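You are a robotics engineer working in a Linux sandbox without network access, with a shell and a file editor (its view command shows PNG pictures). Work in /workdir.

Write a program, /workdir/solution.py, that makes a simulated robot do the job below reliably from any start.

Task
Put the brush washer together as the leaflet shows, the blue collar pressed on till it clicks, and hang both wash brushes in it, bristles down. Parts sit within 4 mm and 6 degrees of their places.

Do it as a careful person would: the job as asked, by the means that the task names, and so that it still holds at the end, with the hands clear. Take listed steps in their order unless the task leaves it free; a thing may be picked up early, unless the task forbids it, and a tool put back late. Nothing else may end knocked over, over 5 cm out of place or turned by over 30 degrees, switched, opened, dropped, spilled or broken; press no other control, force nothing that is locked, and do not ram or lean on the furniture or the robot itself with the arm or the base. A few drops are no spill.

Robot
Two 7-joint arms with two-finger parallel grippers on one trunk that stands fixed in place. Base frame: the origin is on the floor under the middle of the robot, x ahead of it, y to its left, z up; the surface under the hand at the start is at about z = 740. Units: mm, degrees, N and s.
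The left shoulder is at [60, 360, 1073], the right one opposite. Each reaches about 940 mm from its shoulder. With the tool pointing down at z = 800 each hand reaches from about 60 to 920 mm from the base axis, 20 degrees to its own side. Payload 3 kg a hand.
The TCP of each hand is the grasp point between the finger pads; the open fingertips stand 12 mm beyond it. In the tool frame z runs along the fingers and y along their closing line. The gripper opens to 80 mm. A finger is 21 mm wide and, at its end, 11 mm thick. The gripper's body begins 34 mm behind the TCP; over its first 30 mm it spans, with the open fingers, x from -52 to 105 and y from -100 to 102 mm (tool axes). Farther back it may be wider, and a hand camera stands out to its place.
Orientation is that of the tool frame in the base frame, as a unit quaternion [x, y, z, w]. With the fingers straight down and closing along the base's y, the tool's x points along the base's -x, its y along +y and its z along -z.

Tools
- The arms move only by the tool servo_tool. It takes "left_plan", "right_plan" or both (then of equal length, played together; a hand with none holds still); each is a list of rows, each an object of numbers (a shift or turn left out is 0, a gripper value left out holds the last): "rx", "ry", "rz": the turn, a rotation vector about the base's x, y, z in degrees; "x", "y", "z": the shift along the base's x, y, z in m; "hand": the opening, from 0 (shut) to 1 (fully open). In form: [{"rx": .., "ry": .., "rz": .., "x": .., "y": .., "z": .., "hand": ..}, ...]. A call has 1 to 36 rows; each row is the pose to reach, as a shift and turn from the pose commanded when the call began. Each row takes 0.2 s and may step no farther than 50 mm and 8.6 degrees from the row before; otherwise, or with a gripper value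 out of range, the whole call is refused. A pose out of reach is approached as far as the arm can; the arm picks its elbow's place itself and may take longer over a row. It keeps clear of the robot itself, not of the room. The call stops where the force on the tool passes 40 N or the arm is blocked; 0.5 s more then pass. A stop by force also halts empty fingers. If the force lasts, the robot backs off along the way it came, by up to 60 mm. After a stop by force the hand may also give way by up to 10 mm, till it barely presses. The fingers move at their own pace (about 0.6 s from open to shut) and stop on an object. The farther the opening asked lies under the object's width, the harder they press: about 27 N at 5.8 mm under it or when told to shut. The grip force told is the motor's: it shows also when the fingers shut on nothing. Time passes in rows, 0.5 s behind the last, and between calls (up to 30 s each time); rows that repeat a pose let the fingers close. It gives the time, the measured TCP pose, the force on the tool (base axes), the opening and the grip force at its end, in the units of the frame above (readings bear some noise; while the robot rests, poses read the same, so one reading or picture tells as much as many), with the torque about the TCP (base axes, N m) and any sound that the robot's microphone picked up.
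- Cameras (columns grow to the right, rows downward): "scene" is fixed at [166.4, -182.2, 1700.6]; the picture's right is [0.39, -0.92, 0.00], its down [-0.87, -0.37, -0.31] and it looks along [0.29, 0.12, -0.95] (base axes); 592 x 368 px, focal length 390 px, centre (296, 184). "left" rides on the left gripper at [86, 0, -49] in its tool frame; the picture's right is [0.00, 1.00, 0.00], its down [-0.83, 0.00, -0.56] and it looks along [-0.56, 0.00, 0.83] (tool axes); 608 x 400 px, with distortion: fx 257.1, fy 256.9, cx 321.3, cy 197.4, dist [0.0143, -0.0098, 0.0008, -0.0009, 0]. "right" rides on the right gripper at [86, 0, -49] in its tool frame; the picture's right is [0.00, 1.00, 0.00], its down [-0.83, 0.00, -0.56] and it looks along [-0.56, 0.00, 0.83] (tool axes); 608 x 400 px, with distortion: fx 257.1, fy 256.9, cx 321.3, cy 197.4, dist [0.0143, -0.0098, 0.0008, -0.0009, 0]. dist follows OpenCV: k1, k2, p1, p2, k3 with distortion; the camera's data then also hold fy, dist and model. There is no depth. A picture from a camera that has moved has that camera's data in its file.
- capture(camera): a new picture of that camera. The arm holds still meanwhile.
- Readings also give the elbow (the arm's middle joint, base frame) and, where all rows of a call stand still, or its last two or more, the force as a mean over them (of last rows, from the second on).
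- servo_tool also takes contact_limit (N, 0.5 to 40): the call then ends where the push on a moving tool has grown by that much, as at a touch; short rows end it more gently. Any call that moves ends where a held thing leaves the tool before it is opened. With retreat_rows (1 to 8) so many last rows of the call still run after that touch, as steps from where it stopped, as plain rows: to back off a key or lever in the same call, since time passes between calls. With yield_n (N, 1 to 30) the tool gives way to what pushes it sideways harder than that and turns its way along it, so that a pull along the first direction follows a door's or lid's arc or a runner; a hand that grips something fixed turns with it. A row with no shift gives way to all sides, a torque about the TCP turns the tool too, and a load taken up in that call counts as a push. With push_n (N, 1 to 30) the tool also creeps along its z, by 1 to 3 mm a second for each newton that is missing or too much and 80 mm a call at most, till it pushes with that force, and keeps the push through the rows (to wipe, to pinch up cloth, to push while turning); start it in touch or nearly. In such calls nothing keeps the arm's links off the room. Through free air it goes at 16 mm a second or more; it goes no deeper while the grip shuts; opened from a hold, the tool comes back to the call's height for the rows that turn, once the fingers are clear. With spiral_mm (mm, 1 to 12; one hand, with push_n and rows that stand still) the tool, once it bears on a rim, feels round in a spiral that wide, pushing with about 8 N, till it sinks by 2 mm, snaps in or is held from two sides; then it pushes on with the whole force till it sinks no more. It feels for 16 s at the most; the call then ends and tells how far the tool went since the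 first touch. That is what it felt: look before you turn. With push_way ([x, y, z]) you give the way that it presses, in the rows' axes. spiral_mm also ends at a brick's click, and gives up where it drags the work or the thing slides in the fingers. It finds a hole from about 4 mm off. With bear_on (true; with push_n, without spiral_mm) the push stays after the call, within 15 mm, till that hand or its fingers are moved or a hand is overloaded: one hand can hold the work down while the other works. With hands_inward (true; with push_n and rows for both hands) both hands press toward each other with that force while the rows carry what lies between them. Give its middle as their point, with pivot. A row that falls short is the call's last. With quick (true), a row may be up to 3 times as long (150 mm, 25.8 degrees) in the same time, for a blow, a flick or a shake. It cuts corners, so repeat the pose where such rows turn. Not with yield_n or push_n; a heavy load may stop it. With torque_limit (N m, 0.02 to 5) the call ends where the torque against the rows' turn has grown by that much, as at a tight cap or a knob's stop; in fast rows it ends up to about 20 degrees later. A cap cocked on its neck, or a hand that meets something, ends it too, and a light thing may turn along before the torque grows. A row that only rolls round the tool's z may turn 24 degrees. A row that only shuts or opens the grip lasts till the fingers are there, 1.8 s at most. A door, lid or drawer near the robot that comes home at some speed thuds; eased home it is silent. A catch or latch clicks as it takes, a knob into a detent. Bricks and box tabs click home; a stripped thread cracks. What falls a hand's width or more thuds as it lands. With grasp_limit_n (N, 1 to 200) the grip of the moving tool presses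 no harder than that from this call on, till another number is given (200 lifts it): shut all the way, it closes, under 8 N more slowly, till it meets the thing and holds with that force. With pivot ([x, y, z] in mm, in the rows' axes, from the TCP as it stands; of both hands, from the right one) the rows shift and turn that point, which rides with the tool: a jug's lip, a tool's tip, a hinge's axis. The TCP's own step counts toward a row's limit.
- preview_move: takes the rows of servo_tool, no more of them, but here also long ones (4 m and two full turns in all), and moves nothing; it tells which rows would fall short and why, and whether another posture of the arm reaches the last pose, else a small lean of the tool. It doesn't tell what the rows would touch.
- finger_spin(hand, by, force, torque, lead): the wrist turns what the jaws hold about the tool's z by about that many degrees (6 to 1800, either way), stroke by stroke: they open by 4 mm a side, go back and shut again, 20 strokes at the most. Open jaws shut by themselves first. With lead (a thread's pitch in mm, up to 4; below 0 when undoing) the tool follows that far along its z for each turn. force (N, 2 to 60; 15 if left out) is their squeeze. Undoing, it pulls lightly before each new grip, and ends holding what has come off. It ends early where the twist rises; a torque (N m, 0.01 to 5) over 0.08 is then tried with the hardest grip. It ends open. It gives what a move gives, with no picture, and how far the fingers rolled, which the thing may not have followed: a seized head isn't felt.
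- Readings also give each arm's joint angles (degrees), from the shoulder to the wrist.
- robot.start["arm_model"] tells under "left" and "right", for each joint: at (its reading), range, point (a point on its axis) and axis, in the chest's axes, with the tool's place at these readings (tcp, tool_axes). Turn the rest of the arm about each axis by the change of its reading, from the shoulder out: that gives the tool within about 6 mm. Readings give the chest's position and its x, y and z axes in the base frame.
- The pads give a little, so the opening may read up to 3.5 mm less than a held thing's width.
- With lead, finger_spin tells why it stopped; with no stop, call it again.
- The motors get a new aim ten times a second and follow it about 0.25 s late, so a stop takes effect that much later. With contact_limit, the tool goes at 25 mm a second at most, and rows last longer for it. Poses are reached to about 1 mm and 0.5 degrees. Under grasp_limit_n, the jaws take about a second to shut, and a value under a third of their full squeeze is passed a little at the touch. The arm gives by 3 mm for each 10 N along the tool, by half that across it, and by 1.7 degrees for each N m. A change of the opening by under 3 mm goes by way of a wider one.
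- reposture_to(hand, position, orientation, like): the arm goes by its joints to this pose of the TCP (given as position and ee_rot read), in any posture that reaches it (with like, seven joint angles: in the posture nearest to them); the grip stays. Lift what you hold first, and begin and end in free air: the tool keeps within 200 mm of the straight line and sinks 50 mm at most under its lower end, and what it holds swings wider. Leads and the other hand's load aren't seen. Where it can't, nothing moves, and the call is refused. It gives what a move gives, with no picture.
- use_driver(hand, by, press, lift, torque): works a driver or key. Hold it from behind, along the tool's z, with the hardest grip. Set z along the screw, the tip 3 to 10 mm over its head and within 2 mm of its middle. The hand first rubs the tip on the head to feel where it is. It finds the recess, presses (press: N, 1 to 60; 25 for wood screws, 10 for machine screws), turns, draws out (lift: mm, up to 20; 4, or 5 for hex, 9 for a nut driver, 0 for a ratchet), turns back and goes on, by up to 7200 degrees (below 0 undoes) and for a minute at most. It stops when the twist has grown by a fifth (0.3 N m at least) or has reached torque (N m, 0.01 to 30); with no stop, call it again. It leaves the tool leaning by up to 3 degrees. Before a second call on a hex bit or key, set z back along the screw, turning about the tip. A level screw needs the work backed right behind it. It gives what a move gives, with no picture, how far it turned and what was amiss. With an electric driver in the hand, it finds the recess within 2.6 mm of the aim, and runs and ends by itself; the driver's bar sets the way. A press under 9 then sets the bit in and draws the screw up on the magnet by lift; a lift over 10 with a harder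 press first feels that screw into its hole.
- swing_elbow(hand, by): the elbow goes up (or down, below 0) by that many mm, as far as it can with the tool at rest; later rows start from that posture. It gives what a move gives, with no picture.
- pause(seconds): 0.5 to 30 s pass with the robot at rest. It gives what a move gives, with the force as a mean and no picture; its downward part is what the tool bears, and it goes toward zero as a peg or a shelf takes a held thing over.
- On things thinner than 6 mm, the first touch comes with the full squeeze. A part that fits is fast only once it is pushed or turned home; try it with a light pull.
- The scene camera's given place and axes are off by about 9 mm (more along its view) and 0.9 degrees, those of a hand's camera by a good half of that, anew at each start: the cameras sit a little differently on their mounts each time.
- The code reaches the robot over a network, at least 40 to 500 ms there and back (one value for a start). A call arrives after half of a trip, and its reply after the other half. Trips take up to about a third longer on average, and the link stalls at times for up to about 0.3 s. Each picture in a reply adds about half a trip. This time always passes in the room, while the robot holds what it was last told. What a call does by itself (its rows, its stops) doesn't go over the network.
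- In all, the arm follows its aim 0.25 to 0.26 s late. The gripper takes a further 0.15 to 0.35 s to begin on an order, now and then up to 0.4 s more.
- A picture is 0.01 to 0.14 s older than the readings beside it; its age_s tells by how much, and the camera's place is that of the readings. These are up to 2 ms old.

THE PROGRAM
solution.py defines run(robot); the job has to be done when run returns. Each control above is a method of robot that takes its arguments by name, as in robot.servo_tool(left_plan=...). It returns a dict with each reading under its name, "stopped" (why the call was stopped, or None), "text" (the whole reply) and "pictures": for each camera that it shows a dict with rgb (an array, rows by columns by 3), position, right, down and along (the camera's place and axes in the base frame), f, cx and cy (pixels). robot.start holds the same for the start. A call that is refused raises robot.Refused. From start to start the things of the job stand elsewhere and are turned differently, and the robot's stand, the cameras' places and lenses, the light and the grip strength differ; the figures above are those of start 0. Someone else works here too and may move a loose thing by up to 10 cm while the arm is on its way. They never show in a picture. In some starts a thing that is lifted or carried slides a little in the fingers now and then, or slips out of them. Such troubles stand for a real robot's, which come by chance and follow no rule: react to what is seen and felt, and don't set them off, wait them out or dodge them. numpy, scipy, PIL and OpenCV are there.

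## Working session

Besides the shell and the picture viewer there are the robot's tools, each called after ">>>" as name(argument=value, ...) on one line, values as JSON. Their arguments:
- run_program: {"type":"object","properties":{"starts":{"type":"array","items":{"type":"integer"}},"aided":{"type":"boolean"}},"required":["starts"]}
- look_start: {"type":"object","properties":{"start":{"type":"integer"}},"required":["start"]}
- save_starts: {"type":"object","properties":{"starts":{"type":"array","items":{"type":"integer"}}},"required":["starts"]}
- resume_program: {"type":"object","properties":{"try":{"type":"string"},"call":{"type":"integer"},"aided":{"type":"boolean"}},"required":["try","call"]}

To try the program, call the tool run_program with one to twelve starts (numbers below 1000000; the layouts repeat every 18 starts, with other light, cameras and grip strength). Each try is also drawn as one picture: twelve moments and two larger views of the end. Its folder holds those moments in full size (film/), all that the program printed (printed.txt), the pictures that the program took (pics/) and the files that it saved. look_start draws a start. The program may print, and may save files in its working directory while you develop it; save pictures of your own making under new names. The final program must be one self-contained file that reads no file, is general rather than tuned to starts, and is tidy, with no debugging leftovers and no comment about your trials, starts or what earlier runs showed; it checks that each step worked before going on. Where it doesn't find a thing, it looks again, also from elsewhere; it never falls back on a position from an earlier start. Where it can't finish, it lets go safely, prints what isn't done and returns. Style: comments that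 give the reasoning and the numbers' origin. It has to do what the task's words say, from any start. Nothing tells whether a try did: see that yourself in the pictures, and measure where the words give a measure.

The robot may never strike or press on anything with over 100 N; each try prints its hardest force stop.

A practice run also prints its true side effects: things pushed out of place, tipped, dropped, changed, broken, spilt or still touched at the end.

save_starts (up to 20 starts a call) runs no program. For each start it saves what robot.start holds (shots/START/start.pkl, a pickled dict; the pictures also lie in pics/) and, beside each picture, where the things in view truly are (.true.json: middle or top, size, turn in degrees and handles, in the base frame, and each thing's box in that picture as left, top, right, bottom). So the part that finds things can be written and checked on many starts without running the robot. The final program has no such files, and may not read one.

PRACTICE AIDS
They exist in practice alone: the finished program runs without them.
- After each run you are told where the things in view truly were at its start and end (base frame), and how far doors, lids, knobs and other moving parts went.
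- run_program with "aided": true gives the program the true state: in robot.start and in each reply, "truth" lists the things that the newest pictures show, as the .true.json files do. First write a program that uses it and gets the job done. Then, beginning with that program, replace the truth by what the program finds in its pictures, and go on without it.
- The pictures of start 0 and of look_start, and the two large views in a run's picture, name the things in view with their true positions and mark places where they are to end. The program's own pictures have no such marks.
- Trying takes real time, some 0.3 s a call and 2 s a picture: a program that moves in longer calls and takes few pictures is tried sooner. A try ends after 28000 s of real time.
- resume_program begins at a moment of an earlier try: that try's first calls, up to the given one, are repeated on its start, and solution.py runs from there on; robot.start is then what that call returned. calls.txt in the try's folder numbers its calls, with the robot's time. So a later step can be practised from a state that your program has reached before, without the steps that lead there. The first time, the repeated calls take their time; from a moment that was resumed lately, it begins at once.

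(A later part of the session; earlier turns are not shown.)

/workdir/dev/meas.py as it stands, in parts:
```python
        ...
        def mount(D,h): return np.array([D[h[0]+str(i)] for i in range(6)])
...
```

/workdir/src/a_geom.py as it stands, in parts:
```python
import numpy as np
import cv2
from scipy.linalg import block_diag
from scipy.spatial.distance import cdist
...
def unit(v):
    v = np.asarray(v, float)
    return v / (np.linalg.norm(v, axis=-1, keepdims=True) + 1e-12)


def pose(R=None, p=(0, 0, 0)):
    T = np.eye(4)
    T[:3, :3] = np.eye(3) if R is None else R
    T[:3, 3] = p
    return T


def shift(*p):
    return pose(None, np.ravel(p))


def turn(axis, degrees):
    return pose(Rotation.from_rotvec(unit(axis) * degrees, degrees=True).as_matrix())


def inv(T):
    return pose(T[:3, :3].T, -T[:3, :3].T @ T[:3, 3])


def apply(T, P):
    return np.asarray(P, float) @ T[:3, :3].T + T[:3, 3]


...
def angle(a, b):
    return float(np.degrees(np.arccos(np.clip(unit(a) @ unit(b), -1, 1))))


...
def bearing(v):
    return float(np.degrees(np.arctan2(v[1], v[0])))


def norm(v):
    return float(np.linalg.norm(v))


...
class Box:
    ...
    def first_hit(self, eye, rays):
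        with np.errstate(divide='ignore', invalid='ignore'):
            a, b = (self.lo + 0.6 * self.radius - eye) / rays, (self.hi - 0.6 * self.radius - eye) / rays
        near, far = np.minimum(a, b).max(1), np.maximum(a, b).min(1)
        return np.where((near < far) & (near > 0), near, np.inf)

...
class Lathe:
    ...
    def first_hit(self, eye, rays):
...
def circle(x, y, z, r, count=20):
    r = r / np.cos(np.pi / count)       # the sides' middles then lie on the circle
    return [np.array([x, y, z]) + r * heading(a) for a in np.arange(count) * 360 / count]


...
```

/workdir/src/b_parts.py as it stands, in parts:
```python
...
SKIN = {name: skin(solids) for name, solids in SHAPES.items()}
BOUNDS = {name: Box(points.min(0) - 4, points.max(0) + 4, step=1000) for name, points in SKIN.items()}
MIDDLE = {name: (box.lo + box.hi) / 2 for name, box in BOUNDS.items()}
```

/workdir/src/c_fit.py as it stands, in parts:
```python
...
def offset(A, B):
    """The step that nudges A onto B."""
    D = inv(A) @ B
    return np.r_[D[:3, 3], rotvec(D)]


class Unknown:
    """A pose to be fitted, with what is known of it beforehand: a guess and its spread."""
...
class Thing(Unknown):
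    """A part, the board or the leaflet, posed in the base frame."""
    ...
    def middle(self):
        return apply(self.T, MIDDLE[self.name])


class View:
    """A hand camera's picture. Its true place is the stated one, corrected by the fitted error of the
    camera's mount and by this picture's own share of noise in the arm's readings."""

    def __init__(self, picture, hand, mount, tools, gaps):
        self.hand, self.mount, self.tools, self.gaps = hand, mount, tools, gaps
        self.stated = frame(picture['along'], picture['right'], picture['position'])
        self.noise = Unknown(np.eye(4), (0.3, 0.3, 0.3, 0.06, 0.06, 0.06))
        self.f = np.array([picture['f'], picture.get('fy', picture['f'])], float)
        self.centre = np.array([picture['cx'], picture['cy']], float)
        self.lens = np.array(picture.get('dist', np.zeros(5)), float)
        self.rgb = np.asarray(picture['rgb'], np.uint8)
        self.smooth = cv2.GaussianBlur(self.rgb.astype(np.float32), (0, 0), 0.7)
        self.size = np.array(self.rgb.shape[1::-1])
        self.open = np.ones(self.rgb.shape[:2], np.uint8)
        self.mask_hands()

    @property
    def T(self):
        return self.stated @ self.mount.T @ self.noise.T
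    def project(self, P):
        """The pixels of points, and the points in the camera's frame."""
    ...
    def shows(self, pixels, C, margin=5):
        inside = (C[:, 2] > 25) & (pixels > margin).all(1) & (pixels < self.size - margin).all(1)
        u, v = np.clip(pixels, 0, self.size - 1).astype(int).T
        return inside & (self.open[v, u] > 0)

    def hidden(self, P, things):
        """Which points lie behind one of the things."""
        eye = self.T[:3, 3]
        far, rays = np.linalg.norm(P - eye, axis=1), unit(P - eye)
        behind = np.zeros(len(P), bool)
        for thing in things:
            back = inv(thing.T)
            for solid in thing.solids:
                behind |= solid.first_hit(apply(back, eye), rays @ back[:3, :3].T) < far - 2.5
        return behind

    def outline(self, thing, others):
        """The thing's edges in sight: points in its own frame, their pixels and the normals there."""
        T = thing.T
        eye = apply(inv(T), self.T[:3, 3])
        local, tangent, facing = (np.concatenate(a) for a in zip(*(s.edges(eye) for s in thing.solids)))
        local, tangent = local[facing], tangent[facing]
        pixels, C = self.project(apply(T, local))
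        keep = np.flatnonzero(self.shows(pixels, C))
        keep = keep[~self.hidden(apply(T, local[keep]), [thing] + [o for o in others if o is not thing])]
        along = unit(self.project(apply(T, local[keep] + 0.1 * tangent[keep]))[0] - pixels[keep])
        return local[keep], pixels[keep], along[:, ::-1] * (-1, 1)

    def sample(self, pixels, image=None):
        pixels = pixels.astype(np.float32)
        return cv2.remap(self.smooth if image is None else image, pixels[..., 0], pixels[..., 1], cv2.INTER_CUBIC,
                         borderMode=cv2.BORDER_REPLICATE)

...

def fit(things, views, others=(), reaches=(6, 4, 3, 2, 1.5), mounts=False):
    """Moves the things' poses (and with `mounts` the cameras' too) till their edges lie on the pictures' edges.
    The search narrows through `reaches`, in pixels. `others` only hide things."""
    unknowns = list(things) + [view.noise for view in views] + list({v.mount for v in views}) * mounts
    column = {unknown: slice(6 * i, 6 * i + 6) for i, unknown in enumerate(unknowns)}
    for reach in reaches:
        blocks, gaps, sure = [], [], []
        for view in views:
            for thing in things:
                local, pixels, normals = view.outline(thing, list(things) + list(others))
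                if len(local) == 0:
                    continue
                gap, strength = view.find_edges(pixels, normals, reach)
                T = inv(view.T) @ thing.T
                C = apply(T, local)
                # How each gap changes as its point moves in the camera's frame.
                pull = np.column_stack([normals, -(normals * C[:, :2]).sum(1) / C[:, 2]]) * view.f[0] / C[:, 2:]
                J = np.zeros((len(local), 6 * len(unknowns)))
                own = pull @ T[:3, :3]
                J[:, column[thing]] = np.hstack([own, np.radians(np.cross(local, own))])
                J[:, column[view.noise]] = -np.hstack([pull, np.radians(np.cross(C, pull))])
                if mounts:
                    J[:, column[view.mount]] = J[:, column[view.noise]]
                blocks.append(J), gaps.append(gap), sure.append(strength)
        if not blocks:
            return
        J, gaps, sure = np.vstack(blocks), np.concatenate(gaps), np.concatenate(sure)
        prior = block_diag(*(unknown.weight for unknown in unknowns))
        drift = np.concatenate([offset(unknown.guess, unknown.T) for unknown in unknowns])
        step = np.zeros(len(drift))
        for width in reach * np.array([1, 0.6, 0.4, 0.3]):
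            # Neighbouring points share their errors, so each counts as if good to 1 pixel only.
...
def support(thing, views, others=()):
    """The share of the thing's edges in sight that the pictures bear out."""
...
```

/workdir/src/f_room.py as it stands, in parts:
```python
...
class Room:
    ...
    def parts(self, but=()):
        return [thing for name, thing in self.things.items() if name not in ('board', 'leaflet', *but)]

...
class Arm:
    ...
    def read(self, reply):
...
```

View /workdir/dev/v.png

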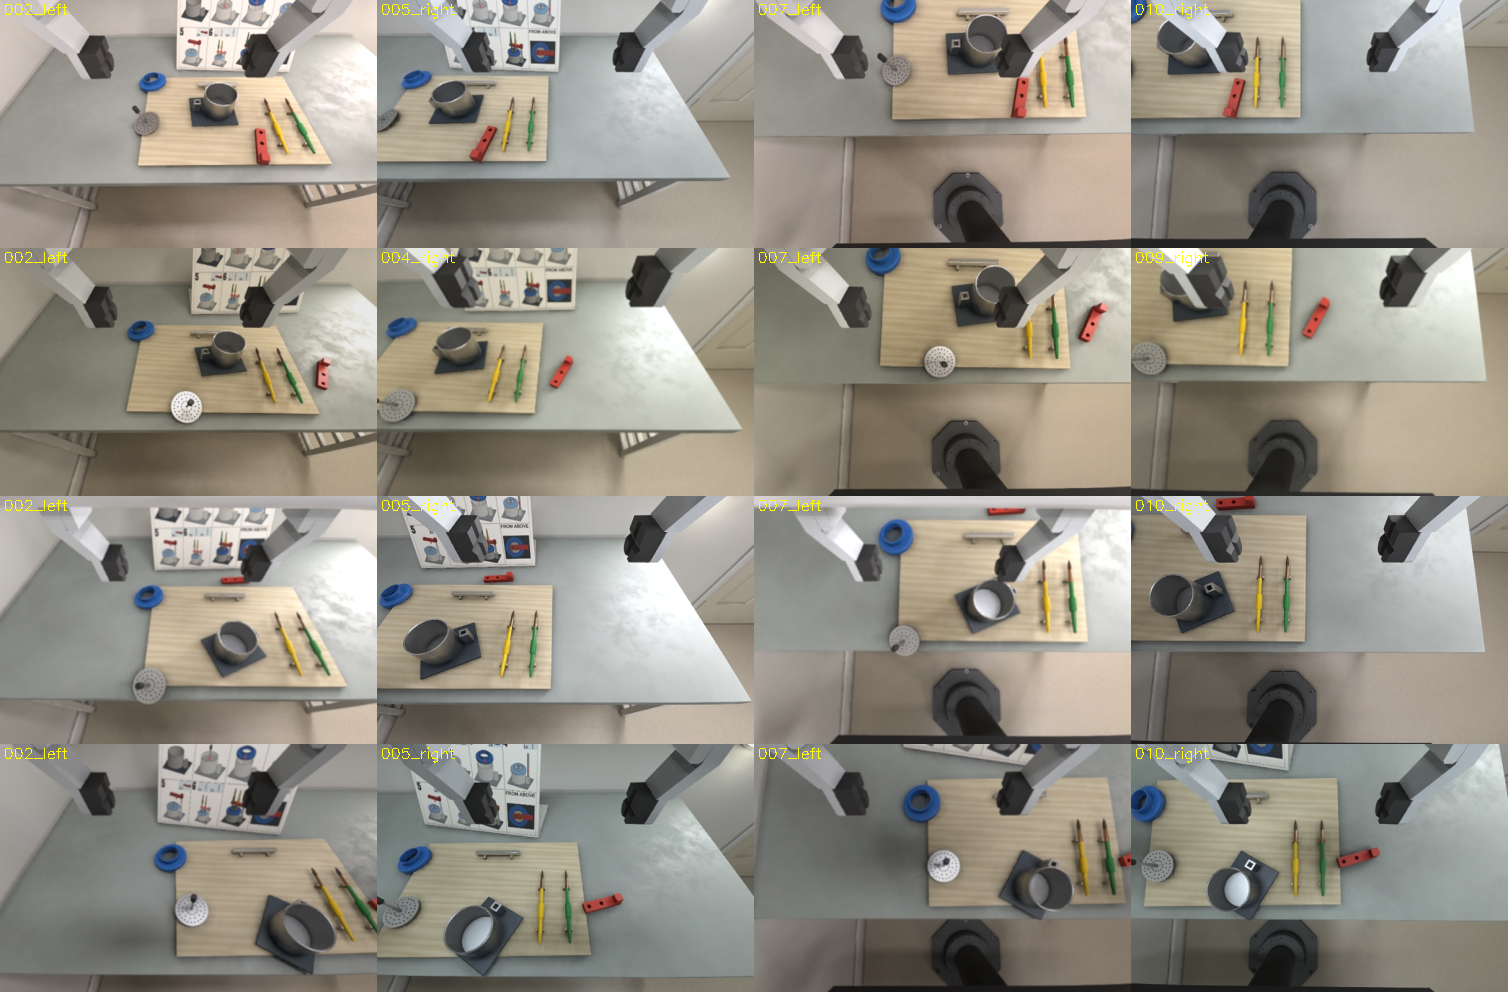

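```bash
cd /workdir && python - <<'E'
s=open('src/c_fit.py').read()
old=s[s.index('    def hidden(self'):s.index('    def sample(')]
new='''    def outline(self, thing, others):
        """The thing's edges in sight: points in its own frame, their pixels and the normals there."""
        T, eye = thing.T, self.T[:3, 3]
        local, tangent = thing.edges(eye)
        pixels, C = self.project(apply(T, local))
        keep = np.flatnonzero(self.shows(pixels, C))
        keep = keep[~hidden(apply(T, local[keep]), eye, [thing] + [o for o in others if o.name != thing.name])]
        along = unit(self.project(apply(T, local[keep] + 0.1 * tangent[keep]))[0] - pixels[keep])
        return local[keep], pixels[keep], along[:, ::-1] * (-1, 1)

'''
s=s.replace(old,new)
s=s.replace('''        return apply(self.T, MIDDLE[self.name])

''','''        return apply(self.T, MIDDLE[self.name])

    def edges(self, eye):
        """Points and tangents, in its own frame, of the edges that face the eye."""
        eye = apply(inv(self.T), eye)
        local, tangent, facing = (np.concatenate(a) for a in zip(*(solid.edges(eye) for solid in self.solids)))
        return local[facing], tangent[facing]


def hidden(P, eye, things):
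    """Which points lie behind one of the things."""
    far, rays = np.linalg.norm(P - eye, axis=1), unit(P - eye)
    behind = np.zeros(len(P), bool)
    for thing in things:
        back = inv(thing.T)
        source, own = apply(back, eye), rays @ back[:3, :3].T
        near = np.flatnonzero(BOUNDS[thing.name].first_hit(source, own) < far)
        for solid in thing.solids if len(near) else ():
            behind[near] |= solid.first_hit(source, own[near]) < far[near] - 2.5
    return behind

''')
open('src/c_fit.py','w').write(s)
E
cat > src/d_find.py <<'E'


# ------------------------------------------------------------ finding a thing

# Hue and least saturation of the painted parts. The wood is duller than the yellow brush in any light.
PAINT = {'collar': (215, 0.45), 'hanger': (3, 0.4), 'yellow': (49, 0.58), 'green': (135, 0.35)}

# How each thing may lie, likeliest first: its turn about its x and y axes, and the bearings worth trying.
ROUND, ANY = [0], np.arange(0, 360, 10)
LIES = {
    'board': [(0, 0, np.arange(-15, 15.1, 1.5))],
    'leaflet': [(0, 0, np.arange(-24, 24.1, 1.5))],
    'pot': [(0, 0, np.arange(0, 360, 6))],
    'sieve': [(0, 0, ROUND), (0, 16, ANY[::3]), (0, 36, ANY[::2]), (0, 115, ANY)],
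    'collar': [(0, 0, ROUND), (0, 12, ANY[::3]), (180, 0, ROUND), (0, 28, ANY[::3]), (180, 20, ANY[::3])],
    'post': [(0, 90, np.arange(0, 180, 3)), (0, 83, np.arange(0, 360, 3))],
    'hanger': [(0, 0, ANY), (0, 10, ANY), (0, -10, ANY), (20, 0, ANY), (-20, 0, ANY), (90, 0, ANY), (-90, 0, ANY),
               (180, 9, ANY)],
    'yellow': [(0, 90, np.arange(0, 360, 3))],
    'green': [(0, 90, np.arange(0, 360, 3))],
}


def paint(view, name):
    """How much each pixel has the part's colour, from 0 to 1."""
    hue, saturation, value = cv2.split(cv2.cvtColor(view.smooth / 255, cv2.COLOR_RGB2HSV))
    off = np.abs((hue - PAINT[name][0] + 180) % 360 - 180)
    wide = 12 if name in ('yellow', 'hanger') else 30       # the brown ferrules lie between these two
    return (np.clip((wide - off) / 5 + 1, 0, 1) * np.clip((saturation - PAINT[name][1]) / 0.12 + 0.5, 0, 1)
            * np.clip(value / 0.05 - 1, 0, 1))


def painted_points(name):
    """Points well inside the painted bulk of a part."""
    if name == 'collar':
        return np.array(circle(0, 0, 9, 39, 16))
    if name == 'hanger':
        return np.array([(x, y, 6) for x in (-85, -64, -58, -30, -20, -10, 0) for y in (-5, 5)] + [(0, 0, 19)] * 2, float)
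    return np.outer(np.arange(66, 175, 8), Z)


def colouring(thing, views, others):
    """How much of the part's colour the pictures show where it should be."""
    if thing.name not in PAINT:
        return 1.0
    P, seen = apply(thing.T, painted_points(thing.name)), []
    for view in views:
        pixels, C = view.project(P)
        keep = view.shows(pixels, C) & ~hidden(P, view.T[:3, 3], [o for o in others if o.name != thing.name])
        if keep.any():
            seen += list(view.sample(pixels[keep][None], paint(view, thing.name))[0])
    return float(np.sum(seen) / (len(seen) + 1))


def belief(thing, views, others):
    """How well edges and colour bear out a pose. True poses score about 0.6 or more, false ones under 0.4."""
    return support(thing, views, others) * min(1.0, colouring(thing, views, others) / 0.5)


class Chart:
    """The pictures laid out as maps of level planes. What truly lies in a plane falls on the same spot of its
    map from every camera. A map has 8 layers for edges of 8 directions, and one for the part's colour."""

    CELL, CORNER, SIZE = 2.5, np.array([200.0, -600.0]), (400, 480)     # all of the bench in the arms' reach

    def __init__(self, name, views, known):
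        self.views, self.maps = views, {}
        self.colours = [paint(view, name) if name in PAINT else np.ones(view.open.shape, np.float32) for view in views]
        self.free = [view.open.copy() for view in views]
        for view, free in zip(views, self.free):
            for thing in known:
                pixels, C = view.project(apply(thing.T, SKIN[thing.name]))
                if thing.name not in (name, 'board') and (C[:, 2] > 25).sum() > 2:
                    cv2.fillConvexPoly(free, cv2.convexHull(pixels[C[:, 2] > 25].round().astype(np.int32)), 0)

    def level(self, z):
        z = 3 * round(z / 3)
        if z not in self.maps:
            grid = np.indices(self.SIZE).reshape(2, -1).T * self.CELL + self.CORNER
            P = np.column_stack([grid, np.full(len(grid), z)])
            total, weights = np.zeros((9, *self.SIZE), np.float32), np.full(self.SIZE, 0.05, np.float32)
            for view, free, colour in zip(self.views, self.free, self.colours):
                pixels, C = view.project(P)
                # A view counts by its pixels to the mm, which fall off with distance and slant.
                sharp = view.f[0] * abs(view.T[2, 3] - z) / (C * C).sum(1) * (C[:, 2] > 0.55 * np.linalg.norm(C, axis=1))
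                u, v = pixels.T.reshape(2, *self.SIZE).astype(np.float32)
                weight = cv2.erode(cv2.remap(free, u, v, cv2.INTER_NEAREST), None) * np.minimum(
                    sharp, 0.6).reshape(self.SIZE).astype(np.float32)
                image = cv2.remap(view.smooth, u, v, cv2.INTER_LINEAR)
                dx, dy = cv2.Sobel(image, -1, 0, 1) / 4, cv2.Sobel(image, -1, 1, 0) / 4
                # Doubled angles, as an edge and its reverse are the same edge.
                cos2, sin2 = (dx * dx - dy * dy).sum(2), 2 * (dx * dy).sum(2)
                power = np.hypot(cos2, sin2) + 1e-6
                strength = 1 - np.exp(-np.sqrt(power) / 30)
                for k in range(8):
                    match = np.maximum(0, -(cos2 * math.cos(k * np.pi / 4) + sin2 * math.sin(k * np.pi / 4)) / power)
                    total[k] += weight * strength * match ** 2
                total[8] += weight * cv2.remap(colour, u, v, cv2.INTER_LINEAR)
                weights += weight
            total /= weights
            # Hatching of all directions at once, as in print or clutter, is no sign of any one edge.
            total[:8] -= 0.5 * total[:8].mean(0)
            self.maps[z] = np.pad(total, ((0, 0), (130, 130), (130, 130)))
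        return self.maps[z]

    def mean(self, points, layers):
        """The mean of the maps under these points, for each place that their origin could have."""
        total = np.zeros(self.SIZE, np.float32)
        for point, layer in zip(points, layers):
            i, j = np.round(point[:2] / self.CELL).astype(int) + 130
            total += self.level(point[2])[layer, i:i + self.SIZE[0], j:j + self.SIZE[1]]
        return total / len(points)

    def scan(self, name, lie, floors, count):
        """The likeliest poses of a thing that lies in this way on one of the floors."""
        found = []
        for floor in floors:
            T = turn(Y, lie[1]) @ turn(X, lie[0])
            middle = apply(T, MIDDLE[name])
            low = 0 if name in ('board', 'leaflet') else apply(T, SKIN[name])[:, 2].min()
            thing = Thing(name, shift(-middle[0], -middle[1], floor - low) @ T)
            local, tangent = thing.edges(4000 * Z)
            P, along = apply(thing.T, local), tangent @ T[:3, :3].T
            keep = np.flatnonzero(~hidden(P, 4000 * Z, [thing]) & (np.abs(along[:, 2]) < 0.9) & (P[:, 2] < floor + 100))
            keep = keep[np.linspace(0, len(keep) - 1, min(len(keep), 70)).astype(int)]
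            for yaw in lie[2]:
                spin = turn(Z, yaw)
                directions = np.degrees(np.arctan2(along[keep, 1], along[keep, 0])) + yaw
                score = self.mean(apply(spin, P[keep]), np.round(directions / 22.5).astype(int) % 8)
                if name in PAINT:
                    inside = apply(spin @ thing.T, painted_points(name))
                    score *= self.mean(inside, [8] * len(inside))
                for _ in range(3):
                    i, j = np.unravel_index(score.argmax(), self.SIZE)
                    place = np.array([i, j]) * self.CELL + self.CORNER
                    found.append((score[i, j], place, yaw, shift(*place, 0) @ spin @ thing.T))
                    score[max(i - 8, 0):i + 9, max(j - 8, 0):j + 9] = 0
        best = []
        for score, place, yaw, T in sorted(found, key=lambda row: -row[0]):
            if score > 0.01 and all(norm(place - p) > 15 or abs((yaw - a + 180) % 360 - 180) > 35 for p, a, _ in best):
                best.append((place, yaw, T))
                if len(best) == count:
                    break
        return [T for _, _, T in best]


def lying(name, T, loose=1.0):
    """A thing that rests about so: it may be elsewhere on the bench, but hardly higher, and only small things tip."""
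    rise, tip = (2, 0.05) if name in ('board', 'leaflet', 'pot') else (5, 8)
    return Thing(name, T, loose * np.array([12, 12, rise, tip, tip, 10]), shift(apply(T, MIDDLE[name])))


def refine(thing, views, others, reaches=(6, 4, 3, 2, 1.5, 1.5)):
    """Fits one thing with the cameras held fast, and tells how well it is borne out."""
    fit([thing], views, others, reaches, cameras=0)
    return belief(thing, views, others)


def find(name, views, known, floors, enough=0.6, count=4):
    """The best pose for a thing anywhere on the bench, and how well it is borne out."""
    chart, best, score = Chart(name, views, known), None, 0.0
    for lie in LIES[name]:
        for T in chart.scan(name, lie, floors, count):
            thing = lying(name, T)
            borne = refine(thing, views, known)
            if borne > score:
                best, score = thing, borne
        if score > enough:
            break
    return best, score
E
python - <<'E'
s=open('/workdir/src/c_fit.py').read()
old=s[s.index('def fit('):s.index('    for reach in reaches')]
new='''def fit(things, views, others=(), reaches=(6, 4, 3, 2, 1.5), cameras=1):
    """Moves the things' poses till their edges lie on the pictures' edges; `others` only hide things.
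    The search narrows through `reaches`, in pixels. With `cameras` 1 each picture's noise is fitted too,
    with 2 also the cameras' mounts."""
    unknowns = list(things) + [view.noise for view in views] * (cameras > 0)
    unknowns += list(dict.fromkeys(view.mount for view in views)) * (cameras > 1)
    column = {unknown: slice(6 * i, 6 * i + 6) for i, unknown in enumerate(unknowns)}
'''
s=s.replace(old,new)
old=s[s.index('                J[:, column[view.noise]] = -np'):s.index('                blocks.append')]
new='''                for camera in (view.noise, view.mount)[:cameras]:
                    J[:, column[camera]] = -np.hstack([pull, np.radians(np.cross(C, pull))])
'''
s=s.replace(old,new); open('/workdir/src/c_fit.py','w').write(s)
s=open('/workdir/src/a_geom.py').read()
s=s.replace("import numpy as np\nimport cv2\n","import math\n\nimport cv2\nimport numpy as np\n"); open('/workdir/src/a_geom.py','w').write(s)
E
cat >> dev/off.py <<'E'
def load(folder):
    log=pickle.load(open(folder+'/calls.pkl','rb'))
    for n,kw,d in log:
        for p in (d.get('pictures') or {}).values(): p['rgb']=cv2.imdecode(p['rgb'],1)
    return log
def views_of(log):
    M={h:Unknown(np.eye(4),(5,5,5,.7,.7,.7)) for h in('left','right')}; V=[]; truth={}
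    for n,kw,d in log:
        for t in d.get('truth') or []: truth.setdefault(t['name'],t)
        if 'left_position' in d: st=d
        if n=='capture':
            h=kw['camera']; V.append(View(d['pictures'][h],h,M[h],{k:pose(Rotation.from_quat(st[k+'_ee_rot']).as_matrix(),st[k+'_position']) for k in M},{k:st[k+'_finger_gap'] for k in M}))
    return V,M,truth
NAMES=dict(pot='washer pot',sieve='scrub sieve',post='square post',hanger='brush hanger',green='green wash brush',yellow='yellow wash brush',collar='splash collar',board='brush washer board',leaflet='brush washer leaflet')
def tell(t,truth,sc=0):
    k=truth.get(NAMES[t.name]) if t else None
    if t is None: print('   none'); return
    m=t.middle
    print('  %-8s score %.2f at %s yaw %.0f tilt %.1f'%(t.name,sc,m.round(1),bearing(t.T[:3,0]),angle(t.T[:3,2],Z)), '' if not k else '| off %s truth yaw %s tilt %s'%((m-k['centre']).round(1),k['yaw'],k.get('tilt')))
E
cat > dev/t2.py <<'E'
from off import *
for f in sys.argv[1:]:
    V,M,truth=views_of(load(f)); print(f)
    for name,floors in (('board',[750.7]),('leaflet',[740]),('pot',[750.7])):
        for vs in ([V[0]],[V[1]],V[:2]):
            t0=time.time(); t,sc=find(name,vs,[],floors); tell(t,truth,sc)
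    print(time.time()-t0)
E
cd dev && python t2.py ../runs/008_start{0,1,2,3,4,5}
```

```text
../runs/008_start0
  board    score 0.60 at [489.  -75.7 750.4] yaw 0 tilt 0.0 | off [ 4.  -9.7 -2.6] truth yaw -90.0 tilt 0
  board    score 0.74 at [484.9 -75.6 754.6] yaw -1 tilt 0.0 | off [-0.1 -9.6  1.6] truth yaw -90.0 tilt 0
  board    score 0.65 at [485.3 -75.4 754.3] yaw -1 tilt 0.0 | off [ 0.3 -9.4  1.3] truth yaw -90.0 tilt 0
  leaflet  score 0.81 at [817.7 -97.1 874.2] yaw 6 tilt 0.0 | off [-14.3 -12.1   1.2] truth yaw -85.0 tilt 0
  leaflet  score 0.87 at [ 816.  -103.1  875.3] yaw 5 tilt 0.0 | off [-16.  -18.1   2.3] truth yaw -85.0 tilt 0
  leaflet  score 0.77 at [ 813.8 -102.9  877.3] yaw 5 tilt 0.0 | off [-18.2 -17.9   4.3] truth yaw -85.0 tilt 0
  pot      score 0.72 at [481.2 -92.  792.4] yaw 157 tilt 0.0 | off [  1.2 -10.    3.4] truth yaw 158.0 tilt 0
  pot      score 0.54 at [480.9 -88.  787.9] yaw 156 tilt 0.0 | off [ 0.9 -6.  -1.1] truth yaw 158.0 tilt 0
  pot      score 0.67 at [480.1 -89.5 794.5] yaw 157 tilt 0.0 | off [ 0.1 -7.5  5.5] truth yaw 158.0 tilt 0
1.5490915775299072
../runs/008_start1
  board    score 0.82 at [651.6  87.4 748.8] yaw 0 tilt 0.0 | off [-3.4 -2.6 -4.2] truth yaw -90.0 tilt 0
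  board    score 0.77 at [659.3  91.4 746.7] yaw 0 tilt 0.0 | off [ 4.3  1.4 -6.3] truth yaw -90.0 tilt 0
  board    score 0.63 at [651.5  87.7 749.2] yaw 0 tilt 0.0 | off [-3.5 -2.3 -3.8] truth yaw -90.0 tilt 0
  leaflet  score 0.46 at [520.  102.4 874.8] yaw 0 tilt 0.0 
  leaflet  score 0.63 at [527.9  54.1 872.5] yaw 0 tilt 0.0 
  leaflet  score 0.73 at [932.2  19.3 875.5] yaw -3 tilt 0.0 
  pot      score 0.74 at [657.2 121.6 786.8] yaw 93 tilt 0.0 | off [-1.8 -2.4 -2.2] truth yaw 92.0 tilt 0
  pot      score 0.67 at [663.9 126.7 785.9] yaw 92 tilt 0.0 | off [ 4.9  2.7 -3.1] truth yaw 92.0 tilt 0
  pot      score 0.59 at [655.1 122.3 789.5] yaw 93 tilt 0.0 | off [-3.9 -1.7  0.5] truth yaw 92.0 tilt 0
1.8902945518493652
../runs/008_start2
  board    score 0.78 at [550.1  -4.7 750.2] yaw 1 tilt 0.0 | off [ 0.1 -2.7 -2.8] truth yaw -89.0 tilt 0
  board    score 0.81 at [548.4  -5.5 745.7] yaw 1 tilt 0.0 | off [-1.6 -3.5 -7.3] truth yaw -89.0 tilt 0
  board    score 0.55 at [548.3  -4.6 750.7] yaw 1 tilt 0.0 | off [-1.7 -2.6 -2.3] truth yaw -89.0 tilt 0
  leaflet  score 0.88 at [848.9  84.7 876.5] yaw -9 tilt 0.0 | off [-21.1   0.7   3.5] truth yaw -99.0 tilt 0
  leaflet  score 0.89 at [847.   81.6 872.6] yaw -9 tilt 0.0 | off [-23.   -2.4  -0.4] truth yaw -99.0 tilt 0
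  leaflet  score 0.42 at [423.9  22.6 873.9] yaw -0 tilt 0.0 | off [-446.1  -61.4    0.9] truth yaw -99.0 tilt 0
  pot      score 0.70 at [435.1 -16.5 788.9] yaw -30 tilt 0.0 | off [ 0.1 -3.5 -0.1] truth yaw -30.0 tilt 0
  pot      score 0.76 at [432.9 -15.3 786.6] yaw -30 tilt 0.0 | off [-2.1 -2.3 -2.4] truth yaw -30.0 tilt 0
  pot      score 0.60 at [432.6 -15.7 787.3] yaw -30 tilt 0.0 | off [-2.4 -2.7 -1.7] truth yaw -30.0 tilt 0
1.3701145648956299
../runs/008_start3
  board    score 0.77 at [652.3 117.1 744. ] yaw -1 tilt 0.0 | off [-1.7  0.1 -9. ] truth yaw -91.0 tilt 0
  board    score 0.76 at [649.6 115.  758. ] yaw -1 tilt 0.0 | off [-4.4 -2.   5. ] truth yaw -91.0 tilt 0
  board    score 0.62 at [652.4 117.  744. ] yaw -1 tilt 0.0 | off [-1.6  0.  -9. ] truth yaw -91.0 tilt 0
  leaflet  score 0.52 at [520.9 -31.8 874.3] yaw 0 tilt 0.0 
  leaflet  score 0.48 at [563.1  78.4 876.7] yaw -1 tilt 0.0 
  leaflet  score 0.48 at [520.3  34.4 876. ] yaw 0 tilt 0.0 
  pot      score 0.68 at [655.5 102.7 784.5] yaw 98 tilt 0.0 | off [-1.5 -0.3 -4.5] truth yaw 98.0 tilt 0
  pot      score 0.55 at [662.9 113.  788.7] yaw 98 tilt 0.0 | off [ 5.9 10.  -0.3] truth yaw 98.0 tilt 0
  pot      score 0.44 at [654.3 103.  785.5] yaw 98 tilt 0.0 | off [-2.7  0.  -3.5] truth yaw 98.0 tilt 0
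1.5553128719329834
../runs/008_start4
  board    score 0.61 at [585.6  78.2 750.2] yaw -2 tilt 0.0 | off [-10.4  -4.8  -2.8] truth yaw -93.0 tilt 0
  board    score 0.75 at [591.3  79.1 752.8] yaw -2 tilt 0.0 | off [-4.7 -3.9 -0.2] truth yaw -93.0 tilt 0
  board    score 0.47 at [561.5  80.4 751.4] yaw -2 tilt 0.0 | off [-34.5  -2.6  -1.6] truth yaw -93.0 tilt 0
  leaflet  score 0.88 at [884.5 -21.6 873.3] yaw -7 tilt 0.0 | off [-31.5  -3.6   0.3] truth yaw -97.0 tilt 0
  leaflet  score 0.47 at [501.3  48.5 877.1] yaw -2 tilt 0.0 | off [-414.7   66.5    4.1] truth yaw -97.0 tilt 0
  leaflet  score 0.72 at [883.6 -20.3 874.2] yaw -7 tilt 0.0 | off [-32.4  -2.3   1.2] truth yaw -97.0 tilt 0
  pot      score 0.70 at [466.2  82.8 791.5] yaw -17 tilt 0.0 | off [-8.8 -4.2  2.5] truth yaw -17.0 tilt 0
  pot      score 0.72 at [469.1  83.7 792.5] yaw -17 tilt 0.0 | off [-5.9 -3.3  3.5] truth yaw -17.0 tilt 0
  pot      score 0.55 at [468.   81.5 789.8] yaw -17 tilt 0.0 | off [-7.  -5.5  0.8] truth yaw -17.0 tilt 0
1.5192396640777588
../runs/008_start5
  board    score 0.63 at [579.3  88.9 747.3] yaw -0 tilt 0.0 | off [-12.7  10.9  -5.7] truth yaw -90.0 tilt 0
  board    score 0.84 at [584.7  76.5 751.1] yaw -0 tilt 0.0 | off [-7.3 -1.5 -1.9] truth yaw -90.0 tilt 0
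  board    score 0.61 at [584.8  76.5 750.9] yaw -0 tilt 0.0 | off [-7.2 -1.5 -2.1] truth yaw -90.0 tilt 0
  leaflet  score 0.45 at [502.1  49.3 873. ] yaw -0 tilt 0.0 
  leaflet  score 0.66 at [495.5  44.1 877.9] yaw -0 tilt 0.0 
  leaflet  score 0.50 at [ 468.5 -376.4  875. ] yaw 0 tilt 0.0 
  pot      score 0.48 at [516.6  92.9 784.2] yaw -66 tilt 0.0 | off [-4.4  1.9 -4.8] truth yaw -66.0 tilt 0
  pot      score 0.73 at [514.5  91.4 794.4] yaw -67 tilt 0.0 | off [-6.5  0.4  5.4] truth yaw -66.0 tilt 0
  pot      score 0.53 at [517.   94.5 788.8] yaw -66 tilt 0.0 | off [-4.   3.5 -0.2] truth yaw -66.0 tilt 0
2.1935997009277344
```

```bash
cd /workdir && python - <<'E'
s=open('src/d_find.py').read()
s=s.replace('''    CELL, CORNER, SIZE = 2.5, np.array([200.0, -600.0]), (400, 480)     # all of the bench in the arms' reach

    def __init__(self, name, views, known):
        self.views, self.maps = views, {}
''','''    CELL = 2.5

    def __init__(self, name, views, known, area):
        self.views, self.maps = views, {}
        # The maps reach beyond the area as far as the thing may stick out of it.
        self.border = int(norm((BOUNDS[name].hi - BOUNDS[name].lo)) / 2 / self.CELL) + 2
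        self.corner = np.array(area[0], float)
        self.size = tuple(((area[1] - self.corner) / self.CELL).astype(int))
''')
s=s.replace('''            grid = np.indices(self.SIZE).reshape(2, -1).T * self.CELL + self.CORNER
''','''            size = tuple(n + 2 * self.border for n in self.size)
            grid = (np.indices(size).reshape(2, -1).T - self.border) * self.CELL + self.corner
''')
a,b=s.index('            P = np.column_stack([grid'),s.index('    def mean(')
s=s[:a]+s[a:b].replace('self.SIZE','size').replace('np.pad(total, ((0, 0), (130, 130), (130, 130)))','total')+s[b:]
s=s.replace('self.SIZE','self.size').replace('self.CORNER','self.corner').replace('+ 130','+ self.border')
s=s.replace("def find(name, views, known, floors, enough=0.6, count=4):","def find(name, views, known, area, floors, enough=0.6, count=4):").replace("Chart(name, views, known), None","Chart(name, views, known, area), None")
s=s.replace("The best pose for a thing anywhere on the bench, and how well it is borne out.","The best pose for a thing in an area (its least and greatest x and y), and how well it is borne out.")
s+='''

def calibrate(pot, board, views):
    """Fits the cameras' mounts, with pot and board as the target. Returns how well the worst view bears the pot out."""
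    for view in views:
        # The stated place may be too far off for the fit to catch, so the pot is first sought in each view alone.
        seen, _ = find('pot', [view], [], (pot.middle[:2] - 45, pot.middle[:2] + 45), [board.T[2, 3]], count=2)
        if seen is not None and angle(seen.T[:3, 0], pot.T[:3, 0]) < 10:
            view.noise.T = inv(view.stated @ view.mount.T) @ pot.T @ inv(seen.T) @ view.T
    fit([pot], views, reaches=(3, 3, 2), cameras=2)
    fit([board], views, [pot], reaches=(16, 10, 6, 4), cameras=0)
    fit([pot, board], views, reaches=(4, 3, 2, 1.5, 1.5), cameras=2)
    return min(support(pot, [view]) for view in views if len(view.outline(pot, [])[0]) > 60)
'''
open('src/d_find.py','w').write(s)
E
cat > dev/t3.py <<'E'
from off import *
for f in sys.argv[1:]:
    V,M,truth=views_of(load(f)); print(f); t0=time.time()
    best=lambda name,area,fl,known=(): max((find(name,[v],known,area,fl,count=2) for v in V[:2]),key=lambda r:r[1])
    board,sb=best('board',((350,-250),(800,300)),[750.7]); c=board.T[:2,3]
    pot,sp=best('pot',(c-(200,300),c+(200,300)),[750.7])
    lf,sl=best('leaflet',(c+(230,-200),c+(400,200)),[740]); tell(lf,truth,sl); print(time.time()-t0)
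    if len(V)<6: continue
    pot=lying('pot',shift(0,0,750.7-pot.T[2,3])@pot.T); board=lying('board',shift(0,0,750.7-board.T[2,3])@board.T)
    print('cal',calibrate(pot,board,V),time.time()-t0,[offset(np.eye(4),m.T) for m in M.values()]); print('  ',np.array([support(pot,[v]) for v in V]),pot.T[2,3],board.T[2,3])
    tell(pot,truth); tell(board,truth); c=board.T[:2,3]
    lf,sl=find('leaflet',V,[pot],(c+(230,-200),c+(400,200)),[740]); tell(lf,truth,sl)
    known=[pot,lf]
    for name in ('collar','hanger','yellow','green','sieve','post'):
        t0=time.time()
        t,sc=find(name,V,known,(c-(230,450),c+(280,450)),[750.7+8,750.7,740] if name in('post','yellow','green') else [750.7,740]); tell(t,truth,sc); print('      %.1f s'%(time.time()-t0))
        known.append(t)
E
cd dev && python t3.py ../runs/008_start{0,1,2,3,4,5}
```

```text
../runs/008_start0
  leaflet  score 0.87 at [ 816.  -103.1  875.3] yaw 5 tilt 0.0 | off [-16.  -18.1   2.3] truth yaw -85.0 tilt 0
2.25964093208313
cal 0.656255779574806 5.162595748901367 [array([ 2.33,  2.54, -2.15,  0.56,  0.77,  0.25]), array([ 1.79, -0.81,  7.41,  0.12,  0.87, -0.46])]
   [0.73 0.66 0.79 0.79 0.67 0.78 0.8  0.79 0.74 0.74 0.73 0.67] 750.8969845615372 749.7632719481742
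  pot      score 0.00 at [480.  -83.2 790.9] yaw 158 tilt 0.0 | off [ 0.  -1.2  1.9] truth yaw 158.0 tilt 0
  board    score 0.00 at [485.3 -67.6 749.8] yaw -0 tilt 0.0 | off [ 0.3 -1.6 -3.2] truth yaw -90.0 tilt 0
  leaflet  score 0.93 at [810.8 -88.3 875.3] yaw 5 tilt 0.0 | off [-21.2  -3.3   2.3] truth yaw -85.0 tilt 0
  collar   score 0.80 at [566.1 154.7 762.8] yaw 1 tilt 0.2 | off [ 0.1 -0.3 -0.2] truth yaw -107.0 tilt 0
      3.9 s
  hanger   score 0.86 at [ 627.3 -254.6  763.6] yaw -46 tilt 0.1 | off [ 0.3 -0.6 -0.4] truth yaw -46.0 tilt 0
      5.3 s
  yellow   score 0.73 at [ 437.3 -197.9  764.9] yaw 56 tilt 90.1 | off [ 2.3 -0.9 -0.1] truth yaw -90.0 tilt 90
      8.6 s
  green    score 0.78 at [ 436.9 -262.9  764.9] yaw -99 tilt 90.0 | off [ 1.9 -0.9 -0.1] truth yaw -90.0 tilt 90
      8.3 s
  sieve    score 0.77 at [403.8 193.  788.4] yaw -3 tilt 0.9 | off [ 0.8 -0.   5.4] truth yaw -23.0 tilt 1
      3.3 s
  post     score 0.65 at [598.  -62.  762.7] yaw -2 tilt 90.6 | off [ 3.  -0.  -1.3] truth yaw 101.0 tilt 90
      3.3 s
../runs/008_start1
  leaflet  score 0.78 at [932.2  19.  875.2] yaw -3 tilt 0.0 
2.425021171569824
../runs/008_start2
  leaflet  score 0.89 at [847.   81.6 872.6] yaw -9 tilt 0.0 | off [-23.   -2.4  -0.4] truth yaw -99.0 tilt 0
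2.194833755493164
cal 0.6477559333679694 5.355305433273315 [array([0.66, 1.  , 0.24, 0.03, 0.16, 0.06]), array([ 2.4 ,  4.51, -1.72, -0.09,  0.18, -0.14])]
   [0.66 0.76 0.65 0.81 0.67 0.65 0.83 0.68 0.72 0.71 0.79 0.77] 751.2099005228384 750.1858644852641
  pot      score 0.00 at [435.4 -12.6 791.2] yaw -30 tilt 0.0 | off [0.4 0.4 2.2] truth yaw -30.0 tilt 0
  board    score 0.00 at [551.   -2.2 750.2] yaw 1 tilt 0.1 | off [ 1.  -0.2 -2.8] truth yaw -89.0 tilt 0
  leaflet  score 0.94 at [850.6  86.6 875.9] yaw -9 tilt 0.0 | off [-19.4   2.6   2.9] truth yaw -99.0 tilt 0
  collar   score 0.70 at [642.6 255.8 761. ] yaw 1 tilt 10.6 | off [0.6 0.8 0. ] truth yaw 132.0 tilt 10
      3.8 s
  hanger   score 0.79 at [ 504.6 -286.6  758.4] yaw -73 tilt 6.9 | off [ 0.6  0.4 -0.6] truth yaw -73.0 tilt 7
      7.7 s
  yellow   score 0.70 at [ 504.9 -133.5  765.1] yaw -40 tilt 90.0 | off [1.9 0.5 0.1] truth yaw -89.0 tilt 90
      7.9 s
  green    score 0.75 at [ 505.8 -198.6  764.8] yaw 136 tilt 89.9 | off [ 1.8  0.4 -0.2] truth yaw -89.0 tilt 90
      8.7 s
  sieve    score 0.80 at [479.5 200.  799.5] yaw 1 tilt 0.2 | off [0.5 0.  6.5] truth yaw 123.0 tilt 0
      12.1 s
  post     score 0.73 at [661.9   5.  763.2] yaw 0 tilt 90.0 | off [ 1.9  0.  -0.8] truth yaw -13.0 tilt 90
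      2.7 s
../runs/008_start3
  leaflet  score 0.85 at [981.8 -37.8 874.9] yaw 2 tilt 0.0 
1.8675122261047363
../runs/008_start4
  leaflet  score 0.88 at [884.5 -21.6 873.3] yaw -7 tilt 0.0 | off [-31.5  -3.6   0.3] truth yaw -97.0 tilt 0
1.869943618774414
cal 0.6749428999761817 5.572177410125732 [array([ 1.07,  0.29,  4.98, -0.78,  0.37, -0.33]), array([ 4.33,  4.74,  5.22,  0.24, -0.02,  0.01])]
   [0.76 0.73 0.76 0.76 0.78 0.77 0.88 0.76 0.67 0.68 0.82 0.78] 751.4074442377811 750.0144965949786
  pot      score 0.00 at [474.4  86.8 791.4] yaw -17 tilt 0.0 | off [-0.6 -0.2  2.4] truth yaw -17.0 tilt 0
  board    score 0.00 at [596.9  83.  750. ] yaw -3 tilt 0.1 | off [ 0.9 -0.  -3. ] truth yaw -93.0 tilt 0
  leaflet  score 0.92 at [895.9 -15.8 875.1] yaw -7 tilt 0.0 | off [-20.1   2.2   2.1] truth yaw -97.0 tilt 0
  collar   score 0.78 at [701.7 302.8 763.3] yaw 1 tilt 0.2 | off [ 0.7 -0.2  0.3] truth yaw -156.0 tilt 0
      4.4 s
  hanger   score 0.80 at [723.6 -56.8 763.4] yaw 138 tilt 0.6 | off [ 0.6  0.2 -0.6] truth yaw 138.0 tilt 0
      4.5 s
  yellow   score 0.69 at [542.8 -45.3 765.3] yaw -150 tilt 89.9 | off [ 1.8 -0.3  0.3] truth yaw -93.0 tilt 90
      8.8 s
  green    score 0.77 at [ 539.9 -110.3  764.9] yaw 136 tilt 89.9 | off [ 1.9 -0.3 -0.1] truth yaw -93.0 tilt 90
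      7.5 s
  sieve    score 0.62 at [440.8 279.4 793.9] yaw 0 tilt 12.3 | off [0.8 1.4 4.9] truth yaw -33.0 tilt 16
      3.0 s
  post     score 0.82 at [708.   83.3 762.9] yaw -0 tilt 89.8 | off [ 2.   0.3 -1.1] truth yaw -6.0 tilt 90
      2.7 s
../runs/008_start5
  leaflet  score 0.86 at [925.3 116.  877. ] yaw 2 tilt 0.0 
1.873769760131836
```

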